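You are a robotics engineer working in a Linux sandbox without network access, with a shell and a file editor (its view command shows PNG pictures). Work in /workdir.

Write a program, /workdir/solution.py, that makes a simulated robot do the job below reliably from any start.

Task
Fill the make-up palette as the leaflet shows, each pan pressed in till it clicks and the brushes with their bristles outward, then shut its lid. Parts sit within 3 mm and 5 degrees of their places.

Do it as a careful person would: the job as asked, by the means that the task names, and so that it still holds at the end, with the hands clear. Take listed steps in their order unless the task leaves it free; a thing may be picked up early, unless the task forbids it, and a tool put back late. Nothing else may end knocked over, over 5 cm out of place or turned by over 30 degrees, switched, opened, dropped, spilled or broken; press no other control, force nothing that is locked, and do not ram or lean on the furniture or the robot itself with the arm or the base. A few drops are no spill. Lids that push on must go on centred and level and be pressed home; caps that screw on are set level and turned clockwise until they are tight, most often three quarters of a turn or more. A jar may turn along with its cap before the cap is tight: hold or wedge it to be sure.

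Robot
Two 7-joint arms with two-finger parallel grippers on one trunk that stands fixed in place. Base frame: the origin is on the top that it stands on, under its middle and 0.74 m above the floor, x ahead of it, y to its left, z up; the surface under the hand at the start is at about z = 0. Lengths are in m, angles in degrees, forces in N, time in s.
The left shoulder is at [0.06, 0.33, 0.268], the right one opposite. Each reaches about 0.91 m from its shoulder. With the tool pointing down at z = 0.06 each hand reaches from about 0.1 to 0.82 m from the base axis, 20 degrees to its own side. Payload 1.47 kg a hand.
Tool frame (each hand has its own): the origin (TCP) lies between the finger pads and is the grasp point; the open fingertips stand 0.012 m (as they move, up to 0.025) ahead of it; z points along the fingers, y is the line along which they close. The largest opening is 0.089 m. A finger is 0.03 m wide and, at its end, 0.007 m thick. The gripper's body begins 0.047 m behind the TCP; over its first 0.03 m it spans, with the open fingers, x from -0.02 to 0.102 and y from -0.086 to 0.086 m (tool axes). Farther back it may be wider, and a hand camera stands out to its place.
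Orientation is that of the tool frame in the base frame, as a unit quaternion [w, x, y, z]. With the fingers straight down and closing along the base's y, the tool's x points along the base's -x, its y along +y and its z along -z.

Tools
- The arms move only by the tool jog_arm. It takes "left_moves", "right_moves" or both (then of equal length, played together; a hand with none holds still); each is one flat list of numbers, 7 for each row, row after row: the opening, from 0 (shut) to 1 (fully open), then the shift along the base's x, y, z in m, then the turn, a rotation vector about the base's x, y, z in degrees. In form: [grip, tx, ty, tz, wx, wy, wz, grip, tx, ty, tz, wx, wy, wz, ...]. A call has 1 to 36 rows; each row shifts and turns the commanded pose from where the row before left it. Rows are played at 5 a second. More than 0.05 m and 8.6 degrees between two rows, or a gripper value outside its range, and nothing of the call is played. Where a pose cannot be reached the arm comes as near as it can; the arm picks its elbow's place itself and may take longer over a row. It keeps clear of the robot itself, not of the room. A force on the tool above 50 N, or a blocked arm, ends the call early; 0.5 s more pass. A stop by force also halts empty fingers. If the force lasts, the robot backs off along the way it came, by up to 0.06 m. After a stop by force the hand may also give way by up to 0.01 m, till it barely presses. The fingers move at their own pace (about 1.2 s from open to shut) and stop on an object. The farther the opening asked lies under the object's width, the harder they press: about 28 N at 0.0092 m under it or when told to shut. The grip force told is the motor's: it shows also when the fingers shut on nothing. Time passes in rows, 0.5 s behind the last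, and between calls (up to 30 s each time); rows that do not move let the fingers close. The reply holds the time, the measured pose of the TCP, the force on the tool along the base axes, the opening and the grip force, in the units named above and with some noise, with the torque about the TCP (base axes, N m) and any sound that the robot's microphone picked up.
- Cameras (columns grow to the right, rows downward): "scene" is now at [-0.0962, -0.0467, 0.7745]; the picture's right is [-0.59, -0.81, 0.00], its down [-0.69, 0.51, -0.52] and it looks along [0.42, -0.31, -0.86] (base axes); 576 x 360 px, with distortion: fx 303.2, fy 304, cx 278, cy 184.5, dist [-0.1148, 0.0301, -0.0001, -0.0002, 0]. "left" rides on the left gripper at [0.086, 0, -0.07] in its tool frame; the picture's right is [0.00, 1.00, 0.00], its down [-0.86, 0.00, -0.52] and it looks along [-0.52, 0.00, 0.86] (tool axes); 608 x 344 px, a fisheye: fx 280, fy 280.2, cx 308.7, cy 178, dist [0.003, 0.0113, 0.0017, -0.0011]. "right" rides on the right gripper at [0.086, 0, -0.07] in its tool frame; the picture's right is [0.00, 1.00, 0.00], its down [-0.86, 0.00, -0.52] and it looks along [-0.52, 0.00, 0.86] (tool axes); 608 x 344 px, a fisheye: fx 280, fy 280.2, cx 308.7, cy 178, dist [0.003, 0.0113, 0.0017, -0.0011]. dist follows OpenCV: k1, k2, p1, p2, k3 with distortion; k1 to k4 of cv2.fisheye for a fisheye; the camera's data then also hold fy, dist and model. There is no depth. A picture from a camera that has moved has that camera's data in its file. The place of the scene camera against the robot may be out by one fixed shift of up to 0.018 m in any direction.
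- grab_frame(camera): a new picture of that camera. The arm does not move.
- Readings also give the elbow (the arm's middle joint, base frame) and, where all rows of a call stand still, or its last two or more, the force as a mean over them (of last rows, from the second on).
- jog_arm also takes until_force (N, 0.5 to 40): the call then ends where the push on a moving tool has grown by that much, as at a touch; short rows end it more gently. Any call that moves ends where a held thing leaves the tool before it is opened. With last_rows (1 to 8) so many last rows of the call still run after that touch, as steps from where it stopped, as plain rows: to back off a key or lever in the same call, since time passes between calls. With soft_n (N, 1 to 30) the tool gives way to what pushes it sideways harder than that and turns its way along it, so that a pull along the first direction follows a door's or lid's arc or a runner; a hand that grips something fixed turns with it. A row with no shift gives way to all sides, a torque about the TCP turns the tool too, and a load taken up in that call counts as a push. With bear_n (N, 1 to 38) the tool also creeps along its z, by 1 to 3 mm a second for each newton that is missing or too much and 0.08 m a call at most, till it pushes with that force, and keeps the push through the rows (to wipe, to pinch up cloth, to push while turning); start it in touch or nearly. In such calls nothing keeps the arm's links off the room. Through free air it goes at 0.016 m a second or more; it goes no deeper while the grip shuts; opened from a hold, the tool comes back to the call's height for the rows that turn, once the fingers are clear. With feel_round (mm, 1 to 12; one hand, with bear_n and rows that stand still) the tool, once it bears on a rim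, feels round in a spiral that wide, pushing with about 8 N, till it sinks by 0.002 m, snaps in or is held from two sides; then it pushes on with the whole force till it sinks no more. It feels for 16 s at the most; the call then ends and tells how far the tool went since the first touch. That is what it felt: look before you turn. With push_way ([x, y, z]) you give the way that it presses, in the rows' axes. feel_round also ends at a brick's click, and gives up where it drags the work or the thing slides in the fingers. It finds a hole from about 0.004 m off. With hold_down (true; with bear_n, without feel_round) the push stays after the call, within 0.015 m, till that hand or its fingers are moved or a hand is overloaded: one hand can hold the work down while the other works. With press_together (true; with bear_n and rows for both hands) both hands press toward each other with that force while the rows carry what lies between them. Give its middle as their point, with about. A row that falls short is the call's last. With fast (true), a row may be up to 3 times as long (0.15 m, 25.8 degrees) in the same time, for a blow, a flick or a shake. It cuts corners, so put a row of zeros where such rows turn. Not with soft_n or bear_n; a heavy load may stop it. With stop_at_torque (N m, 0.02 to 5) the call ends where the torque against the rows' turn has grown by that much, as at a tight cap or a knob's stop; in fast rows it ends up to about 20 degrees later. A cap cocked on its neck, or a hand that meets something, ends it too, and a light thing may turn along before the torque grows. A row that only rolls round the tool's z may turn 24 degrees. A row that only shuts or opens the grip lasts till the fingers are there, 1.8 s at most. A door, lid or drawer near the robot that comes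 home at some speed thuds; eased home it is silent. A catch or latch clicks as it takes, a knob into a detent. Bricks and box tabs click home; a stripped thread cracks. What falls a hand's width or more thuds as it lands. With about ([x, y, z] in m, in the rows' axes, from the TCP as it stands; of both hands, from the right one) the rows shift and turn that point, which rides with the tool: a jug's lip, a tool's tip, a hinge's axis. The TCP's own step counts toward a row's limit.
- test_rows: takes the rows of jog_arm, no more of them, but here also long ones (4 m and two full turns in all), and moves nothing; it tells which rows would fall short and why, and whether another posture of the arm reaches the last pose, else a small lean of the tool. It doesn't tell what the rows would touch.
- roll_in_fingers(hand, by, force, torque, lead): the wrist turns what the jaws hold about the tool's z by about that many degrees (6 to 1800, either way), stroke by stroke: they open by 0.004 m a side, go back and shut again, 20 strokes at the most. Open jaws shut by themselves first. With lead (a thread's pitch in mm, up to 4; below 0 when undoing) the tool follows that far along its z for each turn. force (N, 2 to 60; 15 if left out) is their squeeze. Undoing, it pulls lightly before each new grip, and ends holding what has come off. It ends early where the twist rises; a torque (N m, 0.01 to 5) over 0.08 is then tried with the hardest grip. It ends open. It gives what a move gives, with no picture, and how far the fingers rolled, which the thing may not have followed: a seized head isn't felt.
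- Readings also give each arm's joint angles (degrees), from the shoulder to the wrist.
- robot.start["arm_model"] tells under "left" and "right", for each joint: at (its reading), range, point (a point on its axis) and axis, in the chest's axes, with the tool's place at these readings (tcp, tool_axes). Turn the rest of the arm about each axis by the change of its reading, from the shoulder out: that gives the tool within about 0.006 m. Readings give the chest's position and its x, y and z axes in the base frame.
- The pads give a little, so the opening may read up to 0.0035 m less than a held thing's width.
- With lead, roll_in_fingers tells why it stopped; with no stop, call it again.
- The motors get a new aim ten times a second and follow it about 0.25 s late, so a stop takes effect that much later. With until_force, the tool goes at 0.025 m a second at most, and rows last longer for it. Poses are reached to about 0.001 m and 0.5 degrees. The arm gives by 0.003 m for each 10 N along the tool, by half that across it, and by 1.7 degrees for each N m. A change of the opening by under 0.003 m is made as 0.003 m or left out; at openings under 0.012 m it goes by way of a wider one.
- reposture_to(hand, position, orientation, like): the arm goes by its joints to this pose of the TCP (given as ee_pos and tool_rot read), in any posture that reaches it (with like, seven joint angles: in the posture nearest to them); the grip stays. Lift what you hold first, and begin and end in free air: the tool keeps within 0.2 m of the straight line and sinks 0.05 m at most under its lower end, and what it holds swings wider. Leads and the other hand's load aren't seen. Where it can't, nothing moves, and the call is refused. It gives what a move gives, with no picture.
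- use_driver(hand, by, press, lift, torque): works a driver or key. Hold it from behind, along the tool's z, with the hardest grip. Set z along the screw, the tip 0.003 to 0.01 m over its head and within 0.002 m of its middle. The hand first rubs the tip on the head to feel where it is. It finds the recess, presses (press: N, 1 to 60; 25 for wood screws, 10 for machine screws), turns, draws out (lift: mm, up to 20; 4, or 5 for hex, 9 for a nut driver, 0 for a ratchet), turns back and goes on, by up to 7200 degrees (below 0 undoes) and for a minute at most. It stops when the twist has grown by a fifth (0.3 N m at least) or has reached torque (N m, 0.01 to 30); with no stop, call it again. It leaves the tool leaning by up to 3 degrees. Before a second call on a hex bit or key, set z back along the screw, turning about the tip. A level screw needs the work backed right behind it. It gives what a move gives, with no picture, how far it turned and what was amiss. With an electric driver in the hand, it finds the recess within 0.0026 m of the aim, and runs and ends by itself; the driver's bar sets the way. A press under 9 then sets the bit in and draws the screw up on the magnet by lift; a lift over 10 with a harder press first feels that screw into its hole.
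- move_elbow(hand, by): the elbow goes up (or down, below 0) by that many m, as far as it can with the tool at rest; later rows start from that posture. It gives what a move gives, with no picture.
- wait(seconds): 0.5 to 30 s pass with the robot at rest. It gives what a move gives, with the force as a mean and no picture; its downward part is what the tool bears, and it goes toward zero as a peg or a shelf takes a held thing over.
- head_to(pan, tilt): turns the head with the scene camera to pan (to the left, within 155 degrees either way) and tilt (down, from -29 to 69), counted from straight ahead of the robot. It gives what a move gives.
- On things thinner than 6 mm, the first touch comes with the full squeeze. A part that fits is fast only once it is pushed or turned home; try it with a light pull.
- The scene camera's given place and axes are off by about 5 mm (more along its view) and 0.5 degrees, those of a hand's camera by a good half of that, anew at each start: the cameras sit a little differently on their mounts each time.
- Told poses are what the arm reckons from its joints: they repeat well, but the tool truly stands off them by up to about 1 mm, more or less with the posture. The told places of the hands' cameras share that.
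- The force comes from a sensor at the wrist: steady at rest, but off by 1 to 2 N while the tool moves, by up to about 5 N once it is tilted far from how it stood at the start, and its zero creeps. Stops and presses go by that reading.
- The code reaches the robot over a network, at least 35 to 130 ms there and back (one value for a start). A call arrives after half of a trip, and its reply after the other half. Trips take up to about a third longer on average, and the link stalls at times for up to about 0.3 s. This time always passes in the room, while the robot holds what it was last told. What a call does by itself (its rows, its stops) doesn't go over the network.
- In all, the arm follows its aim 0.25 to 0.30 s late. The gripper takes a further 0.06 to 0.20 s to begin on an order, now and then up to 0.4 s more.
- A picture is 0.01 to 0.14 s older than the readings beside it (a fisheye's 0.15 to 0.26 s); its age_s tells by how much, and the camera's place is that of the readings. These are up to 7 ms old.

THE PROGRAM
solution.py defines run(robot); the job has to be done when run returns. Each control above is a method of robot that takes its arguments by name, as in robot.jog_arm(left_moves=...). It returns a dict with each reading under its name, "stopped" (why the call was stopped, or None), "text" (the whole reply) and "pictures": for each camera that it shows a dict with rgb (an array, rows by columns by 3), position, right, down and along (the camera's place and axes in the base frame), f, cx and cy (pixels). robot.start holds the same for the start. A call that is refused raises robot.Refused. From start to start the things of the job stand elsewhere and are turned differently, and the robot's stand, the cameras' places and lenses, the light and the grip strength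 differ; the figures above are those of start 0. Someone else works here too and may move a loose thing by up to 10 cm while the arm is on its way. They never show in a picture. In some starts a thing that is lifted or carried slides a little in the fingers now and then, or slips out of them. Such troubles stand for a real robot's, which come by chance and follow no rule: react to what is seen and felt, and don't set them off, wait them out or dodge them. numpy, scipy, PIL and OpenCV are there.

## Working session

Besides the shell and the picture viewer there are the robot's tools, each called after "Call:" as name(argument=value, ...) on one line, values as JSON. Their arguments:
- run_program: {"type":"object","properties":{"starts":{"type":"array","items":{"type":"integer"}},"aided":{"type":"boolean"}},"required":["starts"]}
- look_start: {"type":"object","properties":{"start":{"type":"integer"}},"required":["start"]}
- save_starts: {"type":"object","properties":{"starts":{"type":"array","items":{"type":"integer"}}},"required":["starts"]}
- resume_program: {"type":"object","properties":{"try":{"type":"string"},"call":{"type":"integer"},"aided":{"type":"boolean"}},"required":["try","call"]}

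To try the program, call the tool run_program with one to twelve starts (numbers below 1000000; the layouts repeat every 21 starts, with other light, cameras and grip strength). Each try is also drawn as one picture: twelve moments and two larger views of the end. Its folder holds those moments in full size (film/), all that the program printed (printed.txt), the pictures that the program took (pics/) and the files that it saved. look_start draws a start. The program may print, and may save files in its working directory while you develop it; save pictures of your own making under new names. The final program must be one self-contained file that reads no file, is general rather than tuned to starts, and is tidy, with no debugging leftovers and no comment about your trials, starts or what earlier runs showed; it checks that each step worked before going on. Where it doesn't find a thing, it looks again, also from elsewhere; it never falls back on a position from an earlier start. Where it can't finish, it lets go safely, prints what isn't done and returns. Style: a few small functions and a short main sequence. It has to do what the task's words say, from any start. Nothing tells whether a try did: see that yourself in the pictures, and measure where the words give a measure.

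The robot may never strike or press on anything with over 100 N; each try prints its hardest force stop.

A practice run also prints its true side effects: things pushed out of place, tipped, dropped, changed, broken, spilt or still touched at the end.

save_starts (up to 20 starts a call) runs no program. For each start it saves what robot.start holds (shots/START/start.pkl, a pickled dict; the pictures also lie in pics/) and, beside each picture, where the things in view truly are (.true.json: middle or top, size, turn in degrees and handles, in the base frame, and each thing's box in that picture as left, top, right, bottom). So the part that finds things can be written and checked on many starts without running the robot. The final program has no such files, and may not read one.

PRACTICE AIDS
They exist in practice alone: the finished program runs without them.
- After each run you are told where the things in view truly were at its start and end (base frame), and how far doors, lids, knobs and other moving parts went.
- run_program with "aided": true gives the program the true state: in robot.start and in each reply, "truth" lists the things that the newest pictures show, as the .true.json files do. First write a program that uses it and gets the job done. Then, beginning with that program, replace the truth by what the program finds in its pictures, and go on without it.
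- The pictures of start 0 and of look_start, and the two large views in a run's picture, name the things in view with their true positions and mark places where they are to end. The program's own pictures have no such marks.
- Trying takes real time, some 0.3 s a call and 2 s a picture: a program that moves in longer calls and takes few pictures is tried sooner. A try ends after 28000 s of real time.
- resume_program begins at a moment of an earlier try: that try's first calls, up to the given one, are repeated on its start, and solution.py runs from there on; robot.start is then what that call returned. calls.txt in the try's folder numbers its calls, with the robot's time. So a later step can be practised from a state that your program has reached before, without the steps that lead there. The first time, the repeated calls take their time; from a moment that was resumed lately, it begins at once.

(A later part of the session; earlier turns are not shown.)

```bash
cd /workdir; wc -l src/*.py; cat src/h_job.py
```

```text
   56 src/a_head.py
  144 src/b_kin.py
  253 src/c_world.py
  174 src/d_arm.py
   92 src/e_view.py
  141 src/f_find.py
  224 src/f_parts.py
  293 src/g_plan.py
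  451 src/h_job.py
 1828 total


# ---------------------------------------------------------------- looking about

def aim(arms, hands, target, distance, yaws, leans):
    """The hand that gets there best and its view of a point from that far; None where no hand does."""
    for lean in np.radians(leans):
        ways = []
        for hand, yaw in itertools.product(hands, yaws):
            R = tool_axes(yaw, lean)
            p = target - R @ (CAMERA_AT + distance * np.array([-.35, 0, .94]))
            way = arms.world.reach(hand, [(p, R)], hand_spheres(arms.width(hand)) + (0, 0, 0, .02))
            ways += [(*way, hand)] if way and way[0] < 5 and abs(way[1][1]) < STOOP else []
        if ways:
            _, posture, hand = min(ways, key=lambda way: way[0])
            try:
                arms.go(hand, posture)
                return hand, arms.look(hand)
            except Failed as problem:
                print(problem)
    return None


def look_around(arms, hands, target, distance, skew=0):
    """Hands and their views of a point from four sides of the palette, one after the other."""
    for turn, farther in zip(QUARTER_TURNS[[1, 3, 0, 2]], (0, 0, .04, .04)):
        yaws = arms.world.palette.yaw + turn + skew + np.radians([0, 25, -25])
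        if seen := aim(arms, hands, target * (1, 1, 0), distance + farther, yaws, (0, 15, 30)):
            yield seen


def lookouts(world):
    """Points of the table to look down on, from the wall leftward."""
    return [np.array([x, world.wall + y, 0]) for x, y in
            ((.1, .17), (.42, .17), (.27, .42), (.08, .52), (.44, .6), (.1, .8), (.3, .95))]


def look_from_head(arms, directions):
    views = []
    for pan, tilt in directions:
        arms.note(arms.robot.head_to(pan=pan, tilt=tilt))
        views.append(arms.look('scene'))
    arms.world.wall, arms.world.far_wall = .025 - find_wall(views, -Y, 2), find_wall(views, X, 2) - .035
    return views


def clear_the_view(arms):
    """Raise and park both arms, and learn from the head camera where they must not go."""
    world = arms.world
    look_from_head(arms, ((0, 69), (-50, 62)))
    world.set_heights(np.where(np.indices(GRID_SHAPE[:2])[0] * GRID_STEP + GRID_CORNER[0] < .32, .12, .27))
    for hand in HANDS:
        arms.travel(hand, world.posture[hand] + np.radians([0, 0, 0, 18, 0, 18, 0]))
        arms.park(hand)
    views = look_from_head(arms, ((35, 62), (-45, 62), (0, 69)))
    world.set_heights(np.maximum(find_heights(views), .12))
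    return views


def survey(arms):
    """Find the wall, the surroundings, the palette and the parts, and calibrate the hands' cameras on the palette."""
    world, overall = arms.world, clear_the_view(arms)
    seen = [aim(arms, [HANDS[index < 3]], point, .42, ANY_TURNS[::3], (15, 0, 30))
            or aim(arms, HANDS, point, .45, ANY_TURNS[::3], (30, 45)) for index, point in enumerate(lookouts(world))]
    views = [view for _, view in filter(None, seen)]
    world.wall = -find_wall(views, -Y, 2)
    world.palette = spot_palette(views, world.wall)
    if world.palette is None:
        raise Failed('the palette is not in view')
    world.set_heights(np.maximum(find_heights(overall + views), .1))
    fits = []
    for hand in HANDS:
        seen += look_around(arms, [hand], world.palette.foot, .25)
        own = [view for camera, view in filter(None, seen) if camera == hand]
        if own:
            fits.append(fit_palette(own, world.palette, calibrate=True))
            arms.mount[hand] = own[0].mount
    views = [view for _, view in filter(None, seen)]
    palette = max(fits, key=lambda fit: fit[1])[0]
    world.palette = max(palette, replace(palette, yaw=palette.yaw + np.pi), key=lambda p: hinge_signs(views, p))
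    world.palette_home = world.last_seen = world.palette.foot
    world.wall = -find_wall(views, -Y, 3)
    world.parts = name_parts([spot for view in views for spot in spot_parts(view, world)])
    world.set_heights(find_heights(overall + views))


def track_palette(world, views, unsure=.001, needed=.35):
    """Note where views show the palette near its last place; tells whether they do, and whether they partly do."""
    palette, worst, overall = fit_palette(views, world.palette, world.fitted, unsure)
    near = np.linalg.norm((palette.foot - world.palette.foot)[:2]) < 4 * unsure
    if near and worst > needed:
        world.move_palette(palette)
    return near and worst > needed, near and overall > needed


def refind_palette(arms):
    """Find the palette anew, wherever near its last place it may be, and how its lid stands."""
    world, views = arms.world, []
    for _, view in look_around(arms, HANDS, world.palette.foot, .3):
        views.append(view)
        if len(views) < 2:
            continue
        if not track_palette(world, views, .003, .55)[0] and (rough := spot_palette(views, world.wall)):
            rough.yaw = world.palette.yaw + wrap(rough.yaw - world.palette.yaw, np.pi)
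            world.move_palette(fit_palette(views, rough)[0])
        if track_palette(world, views, .002, .55)[0]:
            world.lid = find_lid(views, world.palette, world.lid)
            world.palette_lost, world.palette_fresh = False, True
            return
    raise Failed('the palette is not to be seen')


def search(arms, name):
    """Look for a part from all sides of where it was last, then from closer by, then at points ever farther off."""
    world, lines, last = arms.world, [], arms.world.last_seen
    farther = [(point, .27, 0) for point in sorted(lookouts(world), key=lambda point: np.linalg.norm(point - last))]
    for point, distance, skew in ((last, .27, 0), (last, .21, np.pi / 4), *farther):
        views = [view for _, view in look_around(arms, HANDS, point, distance, skew)]
        if views and not track_palette(world, views)[0]:
            refind_palette(arms)
        lines += [line for view in views for line in sightlines(view, name, point)]
        if part := locate(world, name, lines):
            world.parts[name] = part
            world.set_heights(world.heights)
            return part
    raise Hopeless(f'{name} is nowhere to be seen')


def sight(arms, hand, expected):
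    """A part as the hand's camera sees it, where it should lie before it."""
    part = spot_near(arms.look(hand), expected)
    if part is None:
        arms.world.lose(expected)
        raise Failed(f'{expected.name} is not where it was')
    arms.world.parts[part.name] = part
    return part


# ---------------------------------------------------------------- handling the parts

def hover(arms, hand, pose, part):
    """Come down to just above a pose at a part, and note the way up."""
    arms.retreat[hand] = approach(pose)[-2::-1]
    arms.glide(hand, arms.retreat[hand][:1], touched(part))


def grasp(arms, take, down, carry):
    """Go down through poses, shut the fingers on a part, lift it and carry it."""
    world, hand, part = arms.world, take.hand, take.part
    opening, skip, onward = arms.opening[hand], [part.name, 'palette'], [down[-2], *carry]
    arms.check_way(hand, down + onward, skip)
    arms.retreat[hand] = down[-2::-1]
    arms.glide(hand, down, skip, until_force=6)
    world.lose(part)
    if arms.pose(hand)[0][2] < down[-1][0][2] + .003:
        arms.jog(hand, opening=0)
    if not part.size[1] - .004 < arms.width(hand) < opening - .003:
        world.shunned.append(take.posture)
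        arms.jog(hand, opening=opening)
        raise Failed(f'the fingers did not get hold of {part.name}')
    p, R = arms.pose(hand)
    arms.held, arms.retreat[hand] = Held(take, (part.foot - p) @ R * (1, 0, 1), part.spheres(p, R), carry[::-1]), []
    arms.glide(hand, onward, skip)


def pick(arms, plan):
    """Take a part and carry it to above where it goes."""
    take, planned = plan.take, plan.take.part
    arms.go(take.hand, take.posture, span(planned, take.turn) + PLAY)
    part = planned if planned.stray or planned.flipped else sight(arms, take.hand, planned)
    if np.linalg.norm(part.foot - planned.foot) > .008 or abs(part.yaw - planned.yaw) > .15:
        raise Failed(f'{part.name} lies otherwise than was planned for')
    grasp(arms, replace(take, part=part), approach(grip_pose(part, take.turn, take.lean)), plan.carry)


def held_pose(arms, there, grip):
    """The TCP's pose that brings the held part there."""
    R = tool_axes(there.yaw + grip.turn, grip.lean)
    return there.foot - R @ arms.held.foot, R


def let_go(arms):
    hand, arms.held = arms.held.take.hand, None
    arms.jog(hand, opening=arms.width(hand) + PLAY)


def set_down(arms, put):
    """Set the held part down below the hand, and see where it lies; one that lay amiss needs a look from all sides."""
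    pose = held_pose(arms, put.part, put)
    arms.retreat[put.hand] = approach(pose)[-2::-1]
    arms.jog(put.hand, arms.retreat[put.hand][:1])
    arms.touch(put.hand, pose, 4)
    let_go(arms)
    arms.world.lose(put.part)
    arms.back_off(put.hand)
    if not (put.part.stray or put.part.flipped):
        sight(arms, put.hand, put.part)


def lower_in(arms, put):
    """Lower the held part into its well; where it lands on the rim, circle it under a light push till it sinks."""
    world, hand, name = arms.world, put.hand, put.part.name
    for radius in (.003, .0045):
        hover(arms, hand, held_pose(arms, place_of(name, world.palette), put), put.part)
        if not any(track_palette(world, [arms.look(hand)])) and not world.palette_fresh:
            break
        p, R = held_pose(arms, place_of(name, world.palette), put)
        landed = height = arms.touch(hand, (p, R), 4)
        if .0022 < landed < .01:
            lows = np.linspace(landed - .002, max(landed - .0045, 0), 13)
            circle = [(p + radius * way + low * Z, R) for way, low in zip(CIRCLE[::3], lows)]
            arms.jog(hand, [*circle, (p + lows[-1] * Z, R)])
            height = arms.pose(hand)[0][2] - p[2]
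        if -.003 < height < max(.0022, landed - .002):
            world.palette_fresh = False
            return let_go(arms)
        arms.back_off(hand)
    world.palette_lost = True
    world.shunned.append(put.posture)
    raise Failed(f'{name} does not meet its well')


def click_in(arms, hand, pose, lean, sounds):
    """Press a pan till it clicks; tells whether it has, or else stands as low as one that has."""
    for force in (24, 34):
        height = arms.touch(hand, pose, force)
        if arms.sounds > sounds or height > .003:
            break
    return arms.sounds > sounds or -.003 < height < .0004 - .001 * abs(lean)


def ease_in(arms, hand, pose, outward):
    """Slide a brush to and fro under the fingertips, so that neither end stays on the rim; tells if it lies low."""
    p, R = pose
    low = p + (arms.touch(hand, pose, 3) - .003) * Z
    arms.jog(hand, [(low + shift * outward, R) for shift in (0, -.003, .002, 0)], step=.002)
    return -.003 < arms.touch(hand, pose, 5) < .0016


def press_home(arms, put, sounds):
    """Shut the fingers over a part in its well and bring it home."""
    world, hand, place = arms.world, put.hand, place_of(put.part.name, arms.world.palette)
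    pose = press_pose(place, put.turn, put.lean)
    arms.jog(hand, [(grip_pose(place, put.turn, put.lean)[0] + .018 * Z, pose[1])])
    arms.jog(hand, opening=0)
    if place.shape == 'brush':
        home = ease_in(arms, hand, pose, rot_z(place.yaw) @ X)
    else:
        home = click_in(arms, hand, pose, put.lean, sounds)
    if home:
        world.fitted.append(place.name)
        world.move_palette(world.palette)
    arms.back_off(hand, opening=.03)
    world.palette_lost = not track_palette(world, [arms.look(hand)])[0]
    if not home:
        raise Failed(f'{place.name} does not go home')


def insert(arms, plan):
    sounds = arms.sounds
    pick(arms, plan)
    lower_in(arms, plan.put)
    arms.world.lose(plan.put.part)
    press_home(arms, plan.put, sounds)


def in_own_well(part, palette):
    offset = part.foot - place_of(part.name, palette).foot
    squarely = part.shape == 'round' or part.shape == 'square' and abs(wrap(part.yaw - palette.yaw, np.pi / 2)) < .1
    return squarely and not part.flipped and np.linalg.norm(offset[:2]) < .004 and offset[2] < .005


def press_stray(arms, name):
    """Press a pan home that has come to lie in its own well."""
    put = plan_pressing(arms.world, name)
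    if put:
        arms.go(put.hand, put.posture, span(put.part, put.turn) + PLAY)
        track_palette(arms.world, [arms.look(put.hand)])
        hover(arms, put.hand, grip_pose(place_of(name, arms.world.palette), put.turn, put.lean), put.part)
        press_home(arms, put, arms.sounds)


def turn_over(arms, take):
    """Turn a pan over where it lies: take it leaning one way, set it down leaning the other, and once more."""
    arms.go(take.hand, take.posture, span(take.part, take.turn) + PLAY)
    for grip, arc, end in tippings(take.part, take.turn):
        grasp(arms, take, [arc[0], grip], arc)
        arms.retreat[take.hand] = arc[::-1]
        arms.touch(take.hand, end, 4)
        let_go(arms)
        arms.back_off(take.hand)
    arms.jog(take.hand, approach(grip)[:1])


def move_aside(arms, plan):
    put = plan.put
    pick(arms, plan)
    arms.check_way(put.hand, approach(held_pose(arms, put.part, put))[-2:], touched(put.part))
    set_down(arms, put)


def drag(arms, plan):
    """Slide a thing over the table under the shut fingertips."""
    hand, posture, (p, R), thing, shift = plan
    arms.go(hand, posture, 0)
    hover(arms, hand, (p, R), thing)
    p = p + arms.touch(hand, (p, R), 3) * Z
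    arms.world.lose(replace(thing, foot=thing.foot + shift))
    arms.retreat[hand] = approach((p + shift, R))[3:1:-1]
    arms.jog(hand, [(p - .003 * Z, R), (p + shift - .003 * Z, R)], step=.003, until_force=20)


def shift_palette(arms, plan):
    world, shift = arms.world, plan[-1]
    world.palette_lost = True
    drag(arms, plan)
    world.move_palette(replace(world.palette, foot=world.palette.foot + shift))


def recover(arms):
    """After a mishap: come clear, put back what is still held, and find the palette if it has moved."""
    arms.world.slack = SLACK
    for hand in HANDS:
        arms.back_off(hand)
    if arms.held:
        arms.retrace(arms.held.take.hand, arms.held.way_back)
        set_down(arms, arms.held.take)
    if arms.world.palette_lost:
        refind_palette(arms)


# ---------------------------------------------------------------- the lid

def turn_lid(arms, end):
    """Pinch the lid and turn it to an angle, in two goes if need be, and see that it stands there."""
    world = arms.world
    if not world.palette_fresh:
        refind_palette(arms)
    start, way = world.lid, plan_pinching(world, world.lid, end)
    if way is None:
        if abs(end - start) < .5:
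            raise Failed('no hand gets at the lid')
        turn_lid(arms, (start + end) / 2)
        return turn_lid(arms, end)
    hand, posture, pinch = way
    arms.go(hand, posture, PINCH_OPENING)
    before, *arc, _ = pinch_poses(world.palette, start, end, pinch)
    arms.retreat[hand], world.palette_lost = [before], True
    if not arms.glide(hand, [before, arc[0]], ['lid'], until_force=4)['stopped']:
        arms.jog(hand, opening=0)
    if .001 < arms.width(hand) < LID_DEPTH + .004:
        arms.jog(hand, arc[1:])
        world.lid = float(np.linspace(start, end, len(arc))[arms.nearest(hand, arc)])
        arms.retreat[hand] = pinch_poses(world.palette, start, world.lid, pinch)[-1:]
    arms.jog(hand, opening=PINCH_OPENING)
    recover(arms)
    if abs(world.lid - end) > min(.15, abs(end - start) / 2):
        world.shunned.append(posture)
        raise Failed('the lid has not followed the fingers')


def shut_lid(arms):
    """Raise the lid upright, push it over and press it till it clicks."""
    world = arms.world
    if world.lid > 1.75:
        turn_lid(arms, np.pi / 2)
    hows = itertools.product((0, -.07, .07), QUARTER_TURNS, np.radians([0, 20, 40]))
    options = [(5 * abs(how[0]) + 1.5 * how[2], push_poses(world.palette, world.lid, *how), how) for how in hows]
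    way = best_way(world, options, 0, ['lid', *world.fitted])
    if way is None:
        raise Failed('no hand gets behind the lid')
    hand, posture, how = way
    arms.go(hand, posture, 0)
    poses, sounds = push_poses(world.palette, world.lid, *how), arms.sounds
    p, R = poses[-1]
    arms.glide(hand, poses, ['lid', *world.fitted])
    arms.retreat[hand] = [(p + .06 * Z, R)]
    arms.jog(hand, [(p - .03 * Z, R)], step=.003, until_force=15)
    arms.back_off(hand, opening=.03)
    world.palette_lost = arms.sounds == sounds
    if world.palette_lost:
        raise Failed('the lid did not click')
    world.lid = 0


# ---------------------------------------------------------------- the job

def make_way(arms, part):
    """Where no hand can go on with a part: shift the palette, set the part aside, raise the lid off it, or drag it."""
    world = arms.world
    put = plan_pressing(world.with_lid(LID_OPEN), part.name)
    world.detours += 1
    cramped = put is None or put.cost > 3.5 or world.detours > 5
    if cramped and world.detours % 4 and (plan := plan_shifting(world, part.name)):
        return shift_palette(arms, plan)
    others = [angle for angle in (*np.radians([86, 72, 60]), LID_OPEN) if abs(angle - world.lid) > .1]
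    means = (plan_aside, move_aside), (plan_freeing, drag)
    for slack, (plan_for, do), angle in itertools.product((SLACK, LAST_SLACK), means, (world.lid, *others)):
        world.slack = slack
        if plan := plan_for(world.with_lid(angle), part):
            return do(arms, plan) if angle == world.lid else turn_lid(arms, angle)
    problem, world.shunned = Failed if world.shunned else Hopeless, []
    raise problem(f'no hand gets at {part.name}')


def fit_step(arms, name):
    """Do the next thing that brings a part nearer to its place."""
    world = arms.world
    if name not in world.parts and in_own_well(search(arms, name), world.palette):
        return press_stray(arms, name)
    part = world.parts[name]
    plan = None if part.stray else (plan_turning if part.flipped else plan_fitting)(world.with_lid(LID_OPEN), part)
    if not plan:
        return make_way(arms, part)
    if world.lid != LID_OPEN:
        return turn_lid(arms, LID_OPEN)
    return (turn_over if part.flipped else insert)(arms, plan)


def persist(arms, step, done, tries):
    """Repeat a step until something is done, and recover from each mishap; tells whether it is done."""
    arms.world.shunned, arms.world.detours = [], 0
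    for _ in range(tries):
        try:
            recover(arms)
            if done():
                break
            step()
        except (Failed, ValueError, cv2.error) as problem:
            print(problem)
            if isinstance(problem, Hopeless):
                break
    return bool(done())


def withdraw(arms):
    for hand in HANDS:
        arms.park(hand)


def run(robot):
    world = World()
    arms = Arms(robot, world)
    if persist(arms, lambda: survey(arms), lambda: world.parts, 3):
        for name in [*LEAFLET] * 2:
            persist(arms, lambda: fit_step(arms, name), lambda: name in world.fitted, 16)
    missing = [name for name in LEAFLET if name not in world.fitted]
    shut = not missing and persist(arms, lambda: shut_lid(arms), lambda: world.lid == 0, 4)
    world.palette_lost = False
    persist(arms, lambda: withdraw(arms), lambda: all(arms.parked(hand) for hand in HANDS), 3)
    print('The palette is filled and shut.' if shut else f'Not done: {", ".join([*missing, "shutting the lid"])}.')
```

```bash
cd /workdir; cat src/f_parts.py; cat t97.py t98.py t82.py; cat runs/045_start80/printed.txt; ls runs/045_start80 runs/045_start80/pics | head -50
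```

```text
# ---------------------------------------------------------------- finding the parts

FAINT = .04
GREY = np.array([0, -.33, -.01])
TONES = {'champagne': (.34, -.15, -.02), 'gilt': (-.07, .49, -.18), 'copper': (-.24, .49, .27),
         'cocoa': (-.69, -.02, .19), 'plum': (-.5, -.65, .65), 'petal': (.12, -.23, .44),
         'frost': (.47, -.34, -.02), 'slate': (-.3, -.37, -.01), 'moss': (-.33, .13, -.58),
         'lagoon': (-.32, -.77, -.91), 'navy': (-.62, -.94, .08), 'poppy': (-.54, .09, .94),
         'pink brush': (.13, -.22, .27), 'white brush': (.4, -.27, -.01)}
# The face of one colour on top of each shape: its size, its middle along the part, and how much of its box it fills.
FACES = {'square': ((.0285, .0285), 0, 1), 'round': ((.0405, .0405), 0, .785),
         'brush': ((.0675, .0097), -.0163, 1), 'upended': ((.03, .0115), 0, 1)}
SYMMETRY = {'square': np.pi / 2, 'round': 1e-9, 'brush': 2 * np.pi, 'upended': np.pi}
# A misfit that rules a part out, and how much better bare tin has to suit a pan for it to count as flipped.
UNLIKE, FLIP_ODDS = 20, 1.5
CIRCLE = rot_z(np.linspace(0, 2 * np.pi, 36)) @ X


def colour_misfit(name, tone):
    """How ill a tone suits a part, allowing for the clear lid, which greys what lies behind it."""
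    colour, clear = np.array(TONES[name]) - GREY, np.linspace(.35, 1.1, 16)[:, None]
    doubt = np.array([.1, .04, .025]) + .1 * abs(colour)
    return ((((tone - GREY - clear * colour) / doubt) ** 2).sum(1) + (3 * (1 - clear[:, 0])) ** 2).min()


def tin_misfit(tone):
    """How ill a tone suits bare tin, which is grey and as light as what it mirrors."""
    return 2.2 + (min(tone[0] + .25, 0) / .1) ** 2 + (((tone - GREY)[1:] / (.07, .045)) ** 2).sum()


def patches(view, corner, step, size, shapes):
    """Patches of even colour, at the corner's height, like a face of these shapes: shape, misfit, middle and turn."""
    tone, found = view.sample(view.tone, grid(corner, step, (*size, 1))[:, :, 0]), []
    finder = cv2.MSER_create(5, int(2.5e-4 / step ** 2), int(1.7e-3 / step ** 2), .6, 0)
    slope = np.linalg.norm(np.gradient(tone, step, axis=(0, 1)), axis=(0, 3))
    for image in (*np.moveaxis(128 + tone * (100, 130, 130), 2, 0), slope):
        for region in finder.detectRegions(np.uint8(np.clip(image, 0, 255)))[0]:
            _, sides, angle = cv2.minAreaRect(np.ascontiguousarray(region[:, ::-1]))
            extent = (np.sort(sides)[::-1] + .5) * step
            for shape in shapes:
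                face, _, fill = FACES[shape]
                misfit = (((extent - face) / (.002 + .04 * np.array(face))) ** 2).sum()
                misfit += ((len(region) * step ** 2 / extent.prod() - fill) / .1) ** 2
                if misfit < 12:
                    yaw = np.radians(angle + 90 * (sides[1] > sides[0]))
                    found.append((shape, misfit, corner + step * np.r_[region.mean(0)[::-1], 0], yaw))
    return sorted(found, key=lambda patch: patch[1])


def face_tone(view, shape, middle, yaw):
    """A face's tone, its lightness taken against the wood round it, and the share of wood there."""
    face = np.r_[FACES[shape][0], 0]
    inside, ring = (middle + (CIRCLE * size) @ rot_z(yaw).T for size in (face / 4, face * .7 + (.012, .012, 0)))
    wood = view.sample(view.wood, ring) > 0
    shade = np.median(view.sample(view.tone, ring)[wood, 0]) if wood.mean() > .2 else 0
    return np.median(view.sample(view.tone, inside), 0) - shade * X, wood.mean()


def face_outline(shape):
    """Points round a part's top face, in its frame, and the outward direction at each."""
    face, offset, _ = FACES[shape]
    if shape == 'round':
        outward = rot_z(np.linspace(0, 2 * np.pi, 48, endpoint=False)) @ X
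        points = outward * face[0] / 2
    else:
        points, outward = rectangle(np.array(face) / 2, .002)
    return points + (offset, 0, SIZES[shape][2]), outward


def fit_face(view, part):
    """The part moved so that its top face suits the view, and the share of that outline that shows."""
    points, outward = face_outline(part.shape)
    scale = view.picture['f'] / np.linalg.norm(view.position - part.foot)

    def moved(values):
        return replace(part, foot=part.foot + (*values[:2], 0), yaw=part.yaw + values[2])

    def misfit(values):
        errors = ((view.project(moved(values).at(points)) - pixels) * normals).sum(1) + values[3] * 100
        return np.r_[soften(errors, .5) * (contrast > FAINT), values[2:] / (1, .003)]

    values = np.zeros(4)
    for reach in (.003, .0015):
        guess = moved(values)
        pixels, normals, contrast = seek_edges(view, guess.at(points), outward @ rot_z(guess.yaw).T, reach, .5)
        values = least_squares(misfit, values, x_scale=.01).x
    return moved(values), ((abs(misfit(values)[:-2]) < soften(.6 + .0003 * scale, .5)) & (contrast > FAINT)).mean()


def bristles(view, middle, yaw):
    """How golden the line beyond a brush handle's end is, and how much it stands out from both its sides."""
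    lines = middle + grid(np.array([.037, -.011, -.003]), np.array([.002, .011, 0]), (13, 3, 1))[:, :, 0] @ rot_z(yaw).T
    left, line, right = view.sample(view.tone, lines).swapaxes(0, 1)
    signs = np.minimum(abs(line - left).sum(1), abs(line - right).sum(1))
    signs[:6] += 2 * (line[:6, 1] - line[:6, 2])
    return (signs * ~view.hides(lines[:, 1])).mean()


def facing(view, shape, middle, yaw, trust=0):
    """A face's turn; a brush's is reversed where its other end looks more like the bristles."""
    reverse = shape == 'brush' and bristles(view, middle, yaw + np.pi) > bristles(view, middle, yaw) + trust
    return yaw + np.pi * reverse


def part_under(name, shape, middle, yaw):
    """The part on the table whose face has that middle."""
    return Thing(name, shape, middle * (1, 1, 0) - FACES[shape][1] * rot_z(yaw) @ X, yaw)


def spot_parts(view, world):
    """What a view may show on the bare table: (worth, part) for each patch and each part that it resembles."""
    spots, taken = [], []
    for shape, _, middle, yaw in patches(view, np.array([-.1, world.wall, .011]), .00125, (580, 920), list(FACES)[:3]):
        if any(np.linalg.norm(middle - other) < .015 for other in taken):
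            continue
        tone, wood = face_tone(view, shape, middle, yaw)
        misfits = {name: colour_misfit(name, tone) for name in LEAFLET if LEAFLET[name][0] == shape}
        if wood < .45 or min(misfits.values()) > UNLIKE or not view.covers(view.project(middle), 20):
            continue
        part, share = fit_face(view, part_under('', shape, middle, facing(view, shape, middle, yaw)))
        if share > .55 and box_distance(part.foot, world.palette.box()) > 0:
            taken.append(middle)
            nearness = min(view.position[2] / np.linalg.norm(view.position - part.foot) ** 2, 4)
            spots += [(nearness * share ** 2 * np.exp(-misfit / 6), replace(part, name=name))
                      for name, misfit in misfits.items() if misfit < UNLIKE]
    return spots


def name_parts(spots):
    """Each part that the spots show, where the views agree best."""
    found = {}
    votes = [(sum(w for w, other in spots if other.name == part.name and np.linalg.norm(other.foot - part.foot) < .02)
              + worth, part) for worth, part in spots]
    for vote, part in sorted(votes, key=lambda pair: -pair[0]):
        free = all(np.linalg.norm(part.foot - other.foot) > .018 for other in found.values())
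        if vote > .5 and part.name not in found and free:
            found[part.name] = part
    return found


def spot_near(view, expected):
    """A part as a close view shows it about where it is expected, or None."""
    name, shape, top = expected.name, expected.shape, face_middle(expected)
    guesses = [(middle, expected.yaw + wrap(yaw - expected.yaw, min(SYMMETRY[shape], np.pi)))
               for _, _, middle, yaw in patches(view, top - (.08, .08, 0), .001, (160, 160), [shape])
               if np.linalg.norm(middle - top) < .025][:3]
    fits = [fit_face(view, part_under(name, shape, middle, facing(view, shape, middle, yaw, .15)))
            for middle, yaw in (*guesses, (top, expected.yaw))]
    part, share = max(fits, key=lambda fit: fit[1])
    if share < .55 or colour_misfit(name, face_tone(view, shape, face_middle(part), part.yaw)[0]) > UNLIKE:
        return None
    return replace(part, yaw=expected.yaw + wrap(part.yaw - expected.yaw, SYMMETRY[shape]))


def face_middle(part):
    return part.at((FACES[part.shape][1], 0, part.size[2]))


@dataclass
class Sightline:
    """From a camera to a patch: its shape and turn, how ill it suits a part's face and its tin, the wood round it."""
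    origin: np.ndarray
    way: np.ndarray
    shape: str
    yaw: float
    misfits: np.ndarray
    wood: float

    def off(self, point):
        return np.linalg.norm(np.cross(self.way, point - self.origin))

    def landing(self):
        """The patch's middle if it is the top of a part on the table."""
        return self.origin + self.way * (SIZES[self.shape][2] - self.origin[2]) / self.way[2]


def sightlines(view, name, near):
    """The lines to the patches near a point that look like a part, whichever side of it is up."""
    own, lines = LEAFLET[name][0], []
    for shape, misfit, middle, yaw in patches(view, np.r_[near[:2] - .2, .02], .001, (400, 400),
                                              [own, 'upended'][:1 + (own == 'square')]):
        tone, wood = face_tone(view, shape, middle, yaw)
        colour = colour_misfit(name, tone) if shape == own else np.inf, np.inf if own == 'brush' else tin_misfit(tone)
        if min(colour) < UNLIKE and all(line.off(middle) > .005 for line in lines if line.shape == shape):
            lines.append(Sightline(view.position, unit(middle - view.position), shape, facing(view, shape, middle, yaw),
                                   misfit + np.minimum(colour, 2 * UNLIKE), wood))
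    return lines


def meeting(lines):
    """The point nearest to some sightlines."""
    across = [np.eye(3) - np.outer(line.way, line.way) for line in lines]
    return np.linalg.solve(sum(across), sum(plane @ line.origin for plane, line in zip(across, lines)))


def crossings(lines):
    """The points where sightlines to like patches meet at a fair angle, each with the lines that agree on it."""
    for a, b in itertools.combinations(lines, 2):
        if a.shape == b.shape and np.linalg.norm(np.cross(a.way, b.way)) > .25 and a.off(top := meeting([a, b])) < .002:
            agreeing = [line for line in lines if line.shape == a.shape and line.off(top) < .003
                        and (a.shape == 'round' or abs(wrap(line.yaw - a.yaw, SYMMETRY[a.shape])) < .3)]
            if any(line is b for line in agreeing):
                yield meeting(agreeing), agreeing


def locate(world, name, lines):
    """The part where sightlines meet, at whatever height, or else where a good one meets the bare table; or None."""
    found, known = [], [face_middle(part) for part in world.parts.values()]
    lines = [line for line in lines if all(line.off(top) > .004 for top in known)]
    for top, agreeing in (*crossings(lines), *((line.landing(), [line]) for line in lines if line.wood > .6)):
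        first, misfits = agreeing[0], sum(line.misfits for line in agreeing)
        yaw = first.yaw + np.mean([wrap(line.yaw - first.yaw, SYMMETRY[first.shape]) for line in agreeing])
        part = part_under(name, first.shape, top, yaw)
        height, on_palette = top[2] - part.size[2], box_distance(part.foot + .005 * Z, world.palette.box()) < 0
        if (SEAT * on_palette - .004 < height < .035 and world.around(top[None] + .05 * Z)[0] > 0
                and all(np.linalg.norm((top - other) * (1, 1, 2)) > .017 for other in known)):
            stray = on_palette or height > .004 or box_distance(part.foot, world.under_lid()) < 0
            foot = part.foot + max(height, 0) * stray * Z
            part = replace(part, foot=foot, stray=stray, flipped=misfits[1] + FLIP_ODDS < misfits[0])
            found.append((misfits.min() - UNLIKE * max(len(agreeing), 1.4), part))
    cost, part = min(found, key=lambda pair: pair[0], default=(0, None))
    return part if cost < -UNLIKE else None
from rp import *
ends={46:(.252,-.38,-86),48:(.293,-.282,-90),50:(.224,-.14,-83),52:(.234,-.16,-85),53:(.309,-.203,9),54:(.268,-.174,-89),
      55:(.281,-.198,-83),58:(.294,-.348,160),60:(.253,-.186,-89),61:(.311,-.177,-100),63:(.295,-.269,-82),56:(.277,-.125,-89)}
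pans=[n for n in LEAFLET if 'brush' not in n]
for s,(x,y,a) in ends.items():
    run=os.path.basename(glob.glob(f'runs/04[12]_start{s}')[0]); P0=Thing('p','palette',np.array([x,y,0]),np.radians(a))
    out=[]
    for n in numbers(run)[-4:]:
        v=View(pic(run,n)); P,worst,al=fit_palette([v],P0,pans,.003)
        if al<.6: continue
        def loc(name):
            part,share=fit_face(v,place_of(name,P)); part,share=fit_face(v,part)
            return ((part.foot-P.foot)@rot_z(P.yaw))[:2]*1e3,np.degrees(wrap(part.yaw-place_of(name,P).yaw))
        d=np.array([loc(k)[0]-np.array(LEAFLET[k][1])*1e3 for k in pans]); off=np.median(d,0)
        out.append(np.r_[loc('pink brush')[0]-off,loc('white brush')[0]-off,np.linalg.norm(d-off,axis=1).max()])
    print(s,len(out),np.median(out,0).round(1),np.std(out,0).round(1))
from rp import *
run=sys.argv[1]
calls={int(l.split()[0]):float(l.split()[1]) for l in open(f'runs/{run}/calls.txt') if l[0].isdigit()}
out=[]
for n in numbers(run)[20:]:
    p=pic(run,n); c=p['position']+p['along']*0
    v=View(p); R=v.told; d=R@np.array([0,-np.sin(.05),np.cos(.05)])
    hit=c-p['along']*c[2]/p['along'][2]
    out.append(f"{n}{p['camera'][0]}({hit[0]:.2f},{hit[1]:.2f})z{c[2]:.2f}")
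print(' '.join(out))
from rp import *
run = sys.argv[1]; c = np.array(eval(sys.argv[2])); half = float(sys.argv[3]); ns = eval(sys.argv[4]); ims = []
for n in ns:
    v = View(pic(run, n)); px = v.project(c); r = max(int(np.linalg.norm(v.project(c + half * v.told[:, 0]) - px)), 10)
    im = cv2.getRectSubPix(v.picture['rgb'], (2 * r, 2 * r), tuple(map(float, px))); im = cv2.resize(im, (250, 250), interpolation=cv2.INTER_CUBIC)
    im = np.uint8(255 * (im / 255) ** .7); cv2.putText(im, f'{n} {v.picture["camera"][0]} z{v.position[2]:.2f}', (2, 12), 0, .45, (255, 255, 0)); ims.append(im[..., ::-1])
cols = min(len(ims), 5)
while len(ims) % cols: ims.append(np.zeros_like(ims[0]))
cv2.imwrite('/tmp/d.png', np.vstack([np.hstack(ims[k:k + cols]) for k in range(0, len(ims), cols)]))
champagne does not meet its well
gilt does not meet its well
cocoa does not meet its well
pink brush lies otherwise than was planned for
The palette is filled and shut.
runs/045_start80:
calls.txt
film
film.png
pics
printed.txt
solution.py

runs/045_start80/pics:
000_left.json
000_left.png
000_right.json
000_right.png
000_scene.json
000_scene.png
003_scene.json
003_scene.png
006_scene.json
006_scene.png
017_scene.json
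017_scene.png
020_scene.json
020_scene.png
023_scene.json
023_scene.png
028_right.json
028_right.png
032_right.json
032_right.png
037_right.json
037_right.png
046_left.json
046_left.png
050_left.json
050_left.png
054_left.json
054_left.png
059_left.json
059_left.png
065_left.json
065_left.png
077_right.json
077_right.png
082_right.json
082_right.png
087_right.json
087_right.png
092_right.json
092_right.png
097_right.json
```

```bash
cd /workdir; cat src/a_head.py src/c_world.py; cat rp.py
```

```text
"""Fill the make-up palette as its leaflet shows and shut the lid.

The hands' cameras survey the table and are calibrated on the palette. Each part is then fetched, lowered into its
well by touch and pressed till it clicks; one that is lost, out of reach or upside down is first searched for, moved
or turned over. Last, the lid is raised, pushed over and pressed shut. The main sequence is run(), at the end.
"""
import copy
import itertools
from dataclasses import dataclass, replace

import cv2
import numpy as np
from scipy import ndimage
from scipy.optimize import least_squares, linear_sum_assignment
from scipy.sparse.csgraph import dijkstra
from scipy.spatial.distance import cdist
from scipy.spatial.transform import Rotation

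X, Y, Z = np.eye(3)


class Failed(Exception):
    """A step did not work."""


class Hopeless(Failed):
    """A step would not work if it were tried again now."""


def unit(v):
    return v / np.maximum(np.linalg.norm(v, axis=-1, keepdims=True), 1e-12)


def wrap(angle, period=2 * np.pi):
    return (angle + period / 2) % period - period / 2


def rot_z(angle):
    R = np.zeros(np.shape(angle) + (3, 3))
    R[..., 0, 0] = R[..., 1, 1] = np.cos(angle)
    R[..., 1, 0], R[..., 0, 1], R[..., 2, 2] = np.sin(angle), -np.sin(angle), 1
    return R


def rot(vector):
    return Rotation.from_rotvec(vector).as_matrix()


def grid(corner, step, shape):
    return corner + step * np.moveaxis(np.indices(shape), 0, -1)


def tool_axes(yaw, lean=0.0):
    """Fingers down, camera on the side opposite to yaw; a positive lean raises the camera."""
    return rot_z(yaw) @ np.diag([-1.0, 1, -1]) @ rot(lean * Y)


# ---------------------------------------------------------------- the work

PALETTE_SIZE = np.array([.244, .136, .013])
HINGE = np.array([0, .07, .013])
LID_LENGTH, LID_DEPTH, LID_OPEN = .138, .012, np.radians(140)
SEAT = .008
SIZES = {'square': np.array([.03, .03, .012]), 'round': np.array([.042, .042, .012]),
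         'brush': np.array([.1, .01, .01]), 'upended': np.array([.03, .012, .03])}
BACK_ROW = ('champagne', 'gilt', 'copper', 'cocoa', 'plum', 'petal')
FRONT_ROW = ('frost', 'slate', 'moss', 'lagoon', 'navy', 'poppy')
COLUMNS = (-.098, -.0625, -.027, .0085, .044, .091)
# The leaflet, in its order: each part's shape, place and turn in the palette's frame (y toward the hinge).
LEAFLET = {name: ('round' if name == row[-1] else 'square', (x, y), 0.0)
           for row, y in ((BACK_ROW, .04), (FRONT_ROW, -.04)) for name, x in zip(row, COLUMNS)}
LEAFLET.update({'pink brush': ('brush', (-.058, 0), np.pi), 'white brush': ('brush', (.058, 0), 0.0)})


@dataclass
class Thing:
    """The middle of a thing's foot and its turn (a brush: toward its bristles).

    A stray lies on the palette or under its lid, perhaps askew; a flipped pan shows its bare tin."""
    name: str
    shape: str
    foot: np.ndarray
    yaw: float
    stray: bool = False
    flipped: bool = False

    @property
    def size(self):
        return SIZES.get(self.shape, PALETTE_SIZE)

    def at(self, offset):
        return self.foot + np.asarray(offset) @ rot_z(self.yaw).T

    def spheres(self, origin=0, axes=np.eye(3)):
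        length, width, height = self.size
        return [(*(self.at((x, 0, height / 2)) - origin) @ axes, width / 2)
                for x in np.linspace(-1, 1, round(length / width)) * (length - width) / 2]

    def box(self):
        return self.at(self.size[2] / 2 * Z), rot_z(self.yaw), self.size / 2


def place_of(name, palette):
    shape, (x, y), yaw = LEAFLET[name]
    return Thing(name, shape, palette.at((x, y, SEAT)), palette.yaw + yaw)


def lid_frame(palette, angle):
    """The hinge's middle and the lid's axes: along the hinge, from the free edge to it, and outward."""
    return palette.at(HINGE), rot_z(palette.yaw) @ rot(-angle * X)


def box_distance(points, box):
    centre, axes, half = box
    over = abs((points - centre) @ axes) - half
    return np.linalg.norm(np.maximum(over, 0), axis=-1) + np.minimum(over.max(-1), 0)


PARK = {'left': np.radians([60, -20, 0, 75, 0, 95, 0]), 'right': np.radians([0, -20, 0, 140, 0, 90, 0])}
# How far the arm sweeps for a radian of each joint.
SWEEP = np.array([.6, .6, .4, .5, .25, .25, .1])
# The room wanted on the way from wall, table, surroundings, work and robot, and the room that will do.
ROOMY, TIGHT = np.array([.025, .012, .012, .012, .03]), np.array([.012, .008, .008, .008, 0])
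# How much of the margin from each of these may be given up: at need, and where there is no other way at all.
SLACK, LAST_SLACK = np.array([.003, 0, .004, 0, .002]), np.array([.007, .002, .008, .001, .009])
GRID_CORNER, GRID_STEP, GRID_SHAPE = np.array([-.2, -1.0, 0]), .01, (105, 180, 45)


class World:
    """What the arms have to keep clear of."""

    def __init__(self):
        self.wall, self.far_wall = -np.inf, np.inf
        self.heights, self.field = None, np.zeros(GRID_SHAPE)
        self.palette = self.palette_home = None
        self.palette_lost = self.palette_fresh = False
        self.lid = LID_OPEN
        self.parts = {}
        self.fitted = []
        self.last_seen = None
        self.posture = {}
        self.trail = {hand: [] for hand in HANDS}
        self.shunned = []
        self.detours = 0
        self.slack = SLACK
        self.random = np.random.default_rng(0)

    def with_lid(self, angle):
        world = copy.copy(self)
        world.lid = angle
        return world

    def lose(self, part):
        self.parts.pop(part.name, None)
        self.last_seen = part.foot

    def move_palette(self, palette):
        self.palette = replace(palette, foot=palette.foot * (1, 1, 0))
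        self.parts.update({name: place_of(name, self.palette) for name in self.fitted})

    def set_heights(self, heights):
        """Take a height map for the surroundings, without the things and the robot, which are known better."""
        cells = grid(GRID_CORNER, GRID_STEP, GRID_SHAPE)
        floor = cells[:, :, 0]
        known = (floor[..., 0] < -.06) | (floor[..., 1] < self.wall + .025)
        for foot in (*BASE.values(), np.zeros(3)):
            known |= np.linalg.norm(floor - foot, axis=-1) < .115
        for foot in BASE.values():
            heights = np.where(np.linalg.norm(floor - foot, axis=-1) < .2, np.minimum(heights, .12), heights)
        for box in self.boxes(['lid']):
            distance = box_distance(floor, box)
            known |= (distance < .005) | (distance < .03) & (heights < .07)
        self.heights = ndimage.grey_opening(heights * ~known, 2)
        self.field = (ndimage.distance_transform_edt(cells[..., 2] >= self.heights[..., None]) - .5) * GRID_STEP

    def boxes(self, skip):
        boxes = {name: part.box() for name, part in self.parts.items()}
        if self.palette:
            hinge, axes = lid_frame(self.palette, self.lid)
            half = np.array([PALETTE_SIZE[0], LID_LENGTH, LID_DEPTH]) / 2
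            boxes.update(palette=self.palette.box(), lid=(hinge + axes @ (half * (0, -1, 1)), axes, half))
        return [box for name, box in boxes.items() if name not in skip]

    def under_lid(self):
        return self.palette.at((0, .13, 0)), rot_z(self.palette.yaw), np.array([.13, .07, .1])

    def around(self, points):
        """The distance from the surroundings, which are all lower than 0.3 m."""
        cells = np.moveaxis((points - GRID_CORNER) / GRID_STEP, -1, 0)
        return np.maximum(ndimage.map_coordinates(self.field, cells, order=1, mode='nearest'), points[..., 2] - .3)

    def elbow_room(self, name, spots):
        """How much free table a part would have round it at these spots."""
        room = [box_distance(spots, box) for box in (*self.boxes([name, 'lid']), self.under_lid())]
        room += [np.linalg.norm(spots - foot, axis=1) - .14 for foot in (*BASE.values(), np.zeros(3))]
        return np.min([*room, spots[:, 1] - self.wall - .06, self.around(spots + .005 * Z) - .015], 0)

    def room(self, centres, radii, skip):
        """Clearance of spheres from the wall, the table, the surroundings and the work."""
        work = np.full(centres.shape[:-1], .05) + radii
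        low = centres[..., 2] - radii < .2
        for box in self.boxes(skip):
            work[low] = np.minimum(work[low], box_distance(centres[low], box))
        walls = np.minimum(centres[..., 1] - self.wall - .008, self.far_wall - centres[..., 0])
        gaps = (walls, centres[..., 2], self.around(centres), work)
        return np.stack([(gap - radii).min(-1) for gap in gaps], -1)

    def clearance(self, hand, Q, gripper, skip=(), others=PARK):
        """Spare distance (posture, kind of obstacle) beyond a margin that grows with the thickness of the link."""
        centres, radii, links = body_spheres(hand, Q, gripper)
        padded = radii + np.minimum(.25 * radii, .012)
        other = HANDS[hand == 'left']
        idle, idle_radii, _ = body_spheres(other, others[other], hand_spheres(MAX_OPENING))
        fixed = np.vstack([np.c_[idle[0], idle_radii], MAST_SPHERES]) + (0, 0, 0, .008)
        moving = links >= 2
        robot = (cdist(centres[:, moving].reshape(-1, 3), fixed[:, :3]) - fixed[:, 3]).min(1)
        robot = (robot.reshape(len(centres), -1) - padded[moving]).min(1)
        for outer, inner in ((links >= 5, links <= 2), (links == 7, (links == 3) | (links == 4))):
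            apart = np.linalg.norm(centres[:, outer, None] - centres[:, None, inner], axis=-1)
            robot = np.minimum(robot, (apart - padded[outer, None] - radii[inner]).min((1, 2)) - .006)
        return np.c_[self.room(centres[:, moving], padded[moving], skip), robot]

    def hand_fits(self, poses, gripper, skip):
        centres = np.array([p + gripper[:, :3] @ R.T for p, R in poses])
        return (self.room(centres, gripper[:, 3] * 1.25, skip) >= -self.slack[:4]).all()

    def reach(self, hand, poses, gripper, skip=(), onward=()):
        """The cost and first posture of the best way to jog the TCP through poses, then back and onward; or None."""
        way = [*poses[::-1], *onward]
        if not self.hand_fits(way, gripper, skip) or not len(Q := postures(hand, *way[0])):
            return None
        track = follow(hand, Q[strain(Q) < strain(Q).min() + 4], way)
        first, ends = track[len(poses) - 1], track[[0, -1]]
        cost = .15 * abs(first - self.posture[hand]) @ JOINT_WEIGHT + strain(track).max(0)
        cost += .3 * (abs(first[:, 1]) < .07)
        for q in self.shunned:
            cost += 3 * np.exp(-2 * (((track - q) * JOINT_WEIGHT) ** 2).sum(2).min(0))
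        sound = within_range(track).all(0) & (abs(np.diff(track, axis=0, prepend=track[:1])).max((0, 2)) < .25)
        order, found = np.argsort(np.where(sound, cost, np.inf))[:sound.sum()], []
        for batch in (order[start:start + 24] for start in range(0, len(order), 24)):
            if any(total < cost[batch[0]] + 1 for total, _ in found):
                break
            spare = np.minimum(*(self.clearance(hand, Q, gripper, skip) for Q in ends[:, batch]))
            ranked = [i for i in np.argsort(cost[batch] + crowding(spare)) if (spare[i] >= -self.slack).all()]
            for index in batch[ranked[::len(ranked) // 4 + 1]]:
                least = self.clearance(hand, track[:, index], gripper, skip).min(0)
                if (least >= -self.slack).all():
                    found.append((cost[index] + crowding(least), first[index]))
                    break
        return min(found, key=lambda way: way[0], default=None)

    def route(self, hand, goal, gripper, refused):
        """Postures between which the joints can go straight to the goal, off the refused moves; or None."""
        start, random = self.posture[hand], self.random
        ends = np.array([start, goal])
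        spare = self.clearance(hand, ends, gripper, (), self.posture) - .003

        def free(Q):
            needed = np.minimum((spare + widening * (abs(Q[:, None] - ends) @ SWEEP)[..., None]).min(1), room)
            clear = (self.clearance(hand, Q, gripper, (), self.posture) >= needed).all(1) & within_range(Q * .98)
            for a, b in refused:
                clear &= abs(Q - (a + b) / 2) @ SWEEP > .3 * abs(b - a) @ SWEEP
            return clear

        raised = []
        for q in ends:
            p, R = tool_pose(hand, q)
            Q = follow(hand, q[None], [(p + up * Z, R) for up in np.arange(.03, .25, .03)])[1::2, 0]
            raised += list(Q[within_range(Q)])
        for widening, room, known, spreads in ((.05, ROOMY, raised, (0, .15, .3, .5)),
                                               (0, ROOMY, raised, (.2, .4, .7, 1)),
                                               (0, TIGHT, self.trail[hand][-12:], (0, .2, .4))):
            nodes, checked = np.array([start, goal, *known]), {}
            for spread in spreads:
                if spread:
                    extra = start + random.random((120, 1)) * (goal - start) + random.normal(0, spread, (120, 7))
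                    nodes = np.vstack([nodes, extra[free(extra) & (abs(extra[:, 1]) < STOOP)][:30]])
                if path := shortest_free(nodes, free, checked):
                    return nodes[path]
        return None


def crowding(spare):
    """The cost of coming close to the walls, the surroundings or the robot."""
    return (25 * np.maximum(.03 - spare, 0) + 400 * np.maximum(-spare, 0))[..., [0, 2, 4]].sum(-1)


def shortest_free(nodes, free, checked):
    """The shortest chain of nodes from the first to the second whose straight pieces are all free, or None."""
    length = cdist(nodes * JOINT_WEIGHT, nodes * JOINT_WEIGHT) + .15
    for (i, j), is_free in checked.items():
        length[i, j] = length[j, i] = length[i, j] * is_free
    for _ in range(120):
        previous = dijkstra(length, indices=1, return_predecessors=True)[1]
        path = [0, previous[0]]
        while path[-1] > 1:
            path.append(previous[path[-1]])
        if path[-1] < 0:
            return None
        for i, j in itertools.pairwise(path):
            if (i, j) not in checked:
                Q = np.linspace(nodes[i], nodes[j], int(abs(nodes[j] - nodes[i]) @ SWEEP / .02) + 8)
                checked[i, j] = free(Q[3::6]).all() and free(Q).all()
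            if not checked[i, j]:
                length[i, j] = length[j, i] = 0
                break
        else:
            return path
    return None
from lib import *
import json, glob, os, pickle, time, sys
def pic(run, n):
    f = glob.glob(f'runs/{run}/pics/{n:03d}_*.json')[0]
    d = json.load(open(f)); d = {k: np.array(v) if isinstance(v, list) else v for k, v in d.items()}
    d['rgb'] = cv2.imread(f[:-4] + 'png')[..., ::-1].copy(); d['camera'] = f.split('_')[-1][:-5]; d.setdefault('model', 'pinhole'); return d
def numbers(run): return sorted({int(os.path.basename(f).split('_')[0]) for f in glob.glob(f'runs/{run}/pics/*.json')} - {0})
def survey_world(run, count=20):
    f = f'runs/{run}/world.pkl'
    if os.path.exists(f): return pickle.load(open(f, 'rb'))
    N = numbers(run)[:count]; V = [View(pic(run, n)) for n in N]
    overall, views = V[2:5], V[5:]; w = World(); w.far_wall = find_wall(overall, X, 2) - .035
    w.wall = -find_wall(views, -Y, 2); w.palette = spot_palette(views, w.wall); fits = []; mount = {}
    for h in HANDS:
        own = [v for v in views if v.picture['camera'] == h]; fits.append(fit_palette(own, w.palette, calibrate=True)); mount[h] = own[0].mount
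    p = max(fits, key=lambda fit: fit[1])[0]; w.palette = max(p, replace(p, yaw=p.yaw + np.pi), key=lambda p: hinge_signs(views, p))
    w.wall = -find_wall(views, -Y, 3); w.parts = name_parts([s for v in views for s in spot_parts(v, w)]); w.set_heights(find_heights(overall + views)); w.posture = dict(PARK)
    pickle.dump((w, mount), open(f, 'wb')); return w, mount
```

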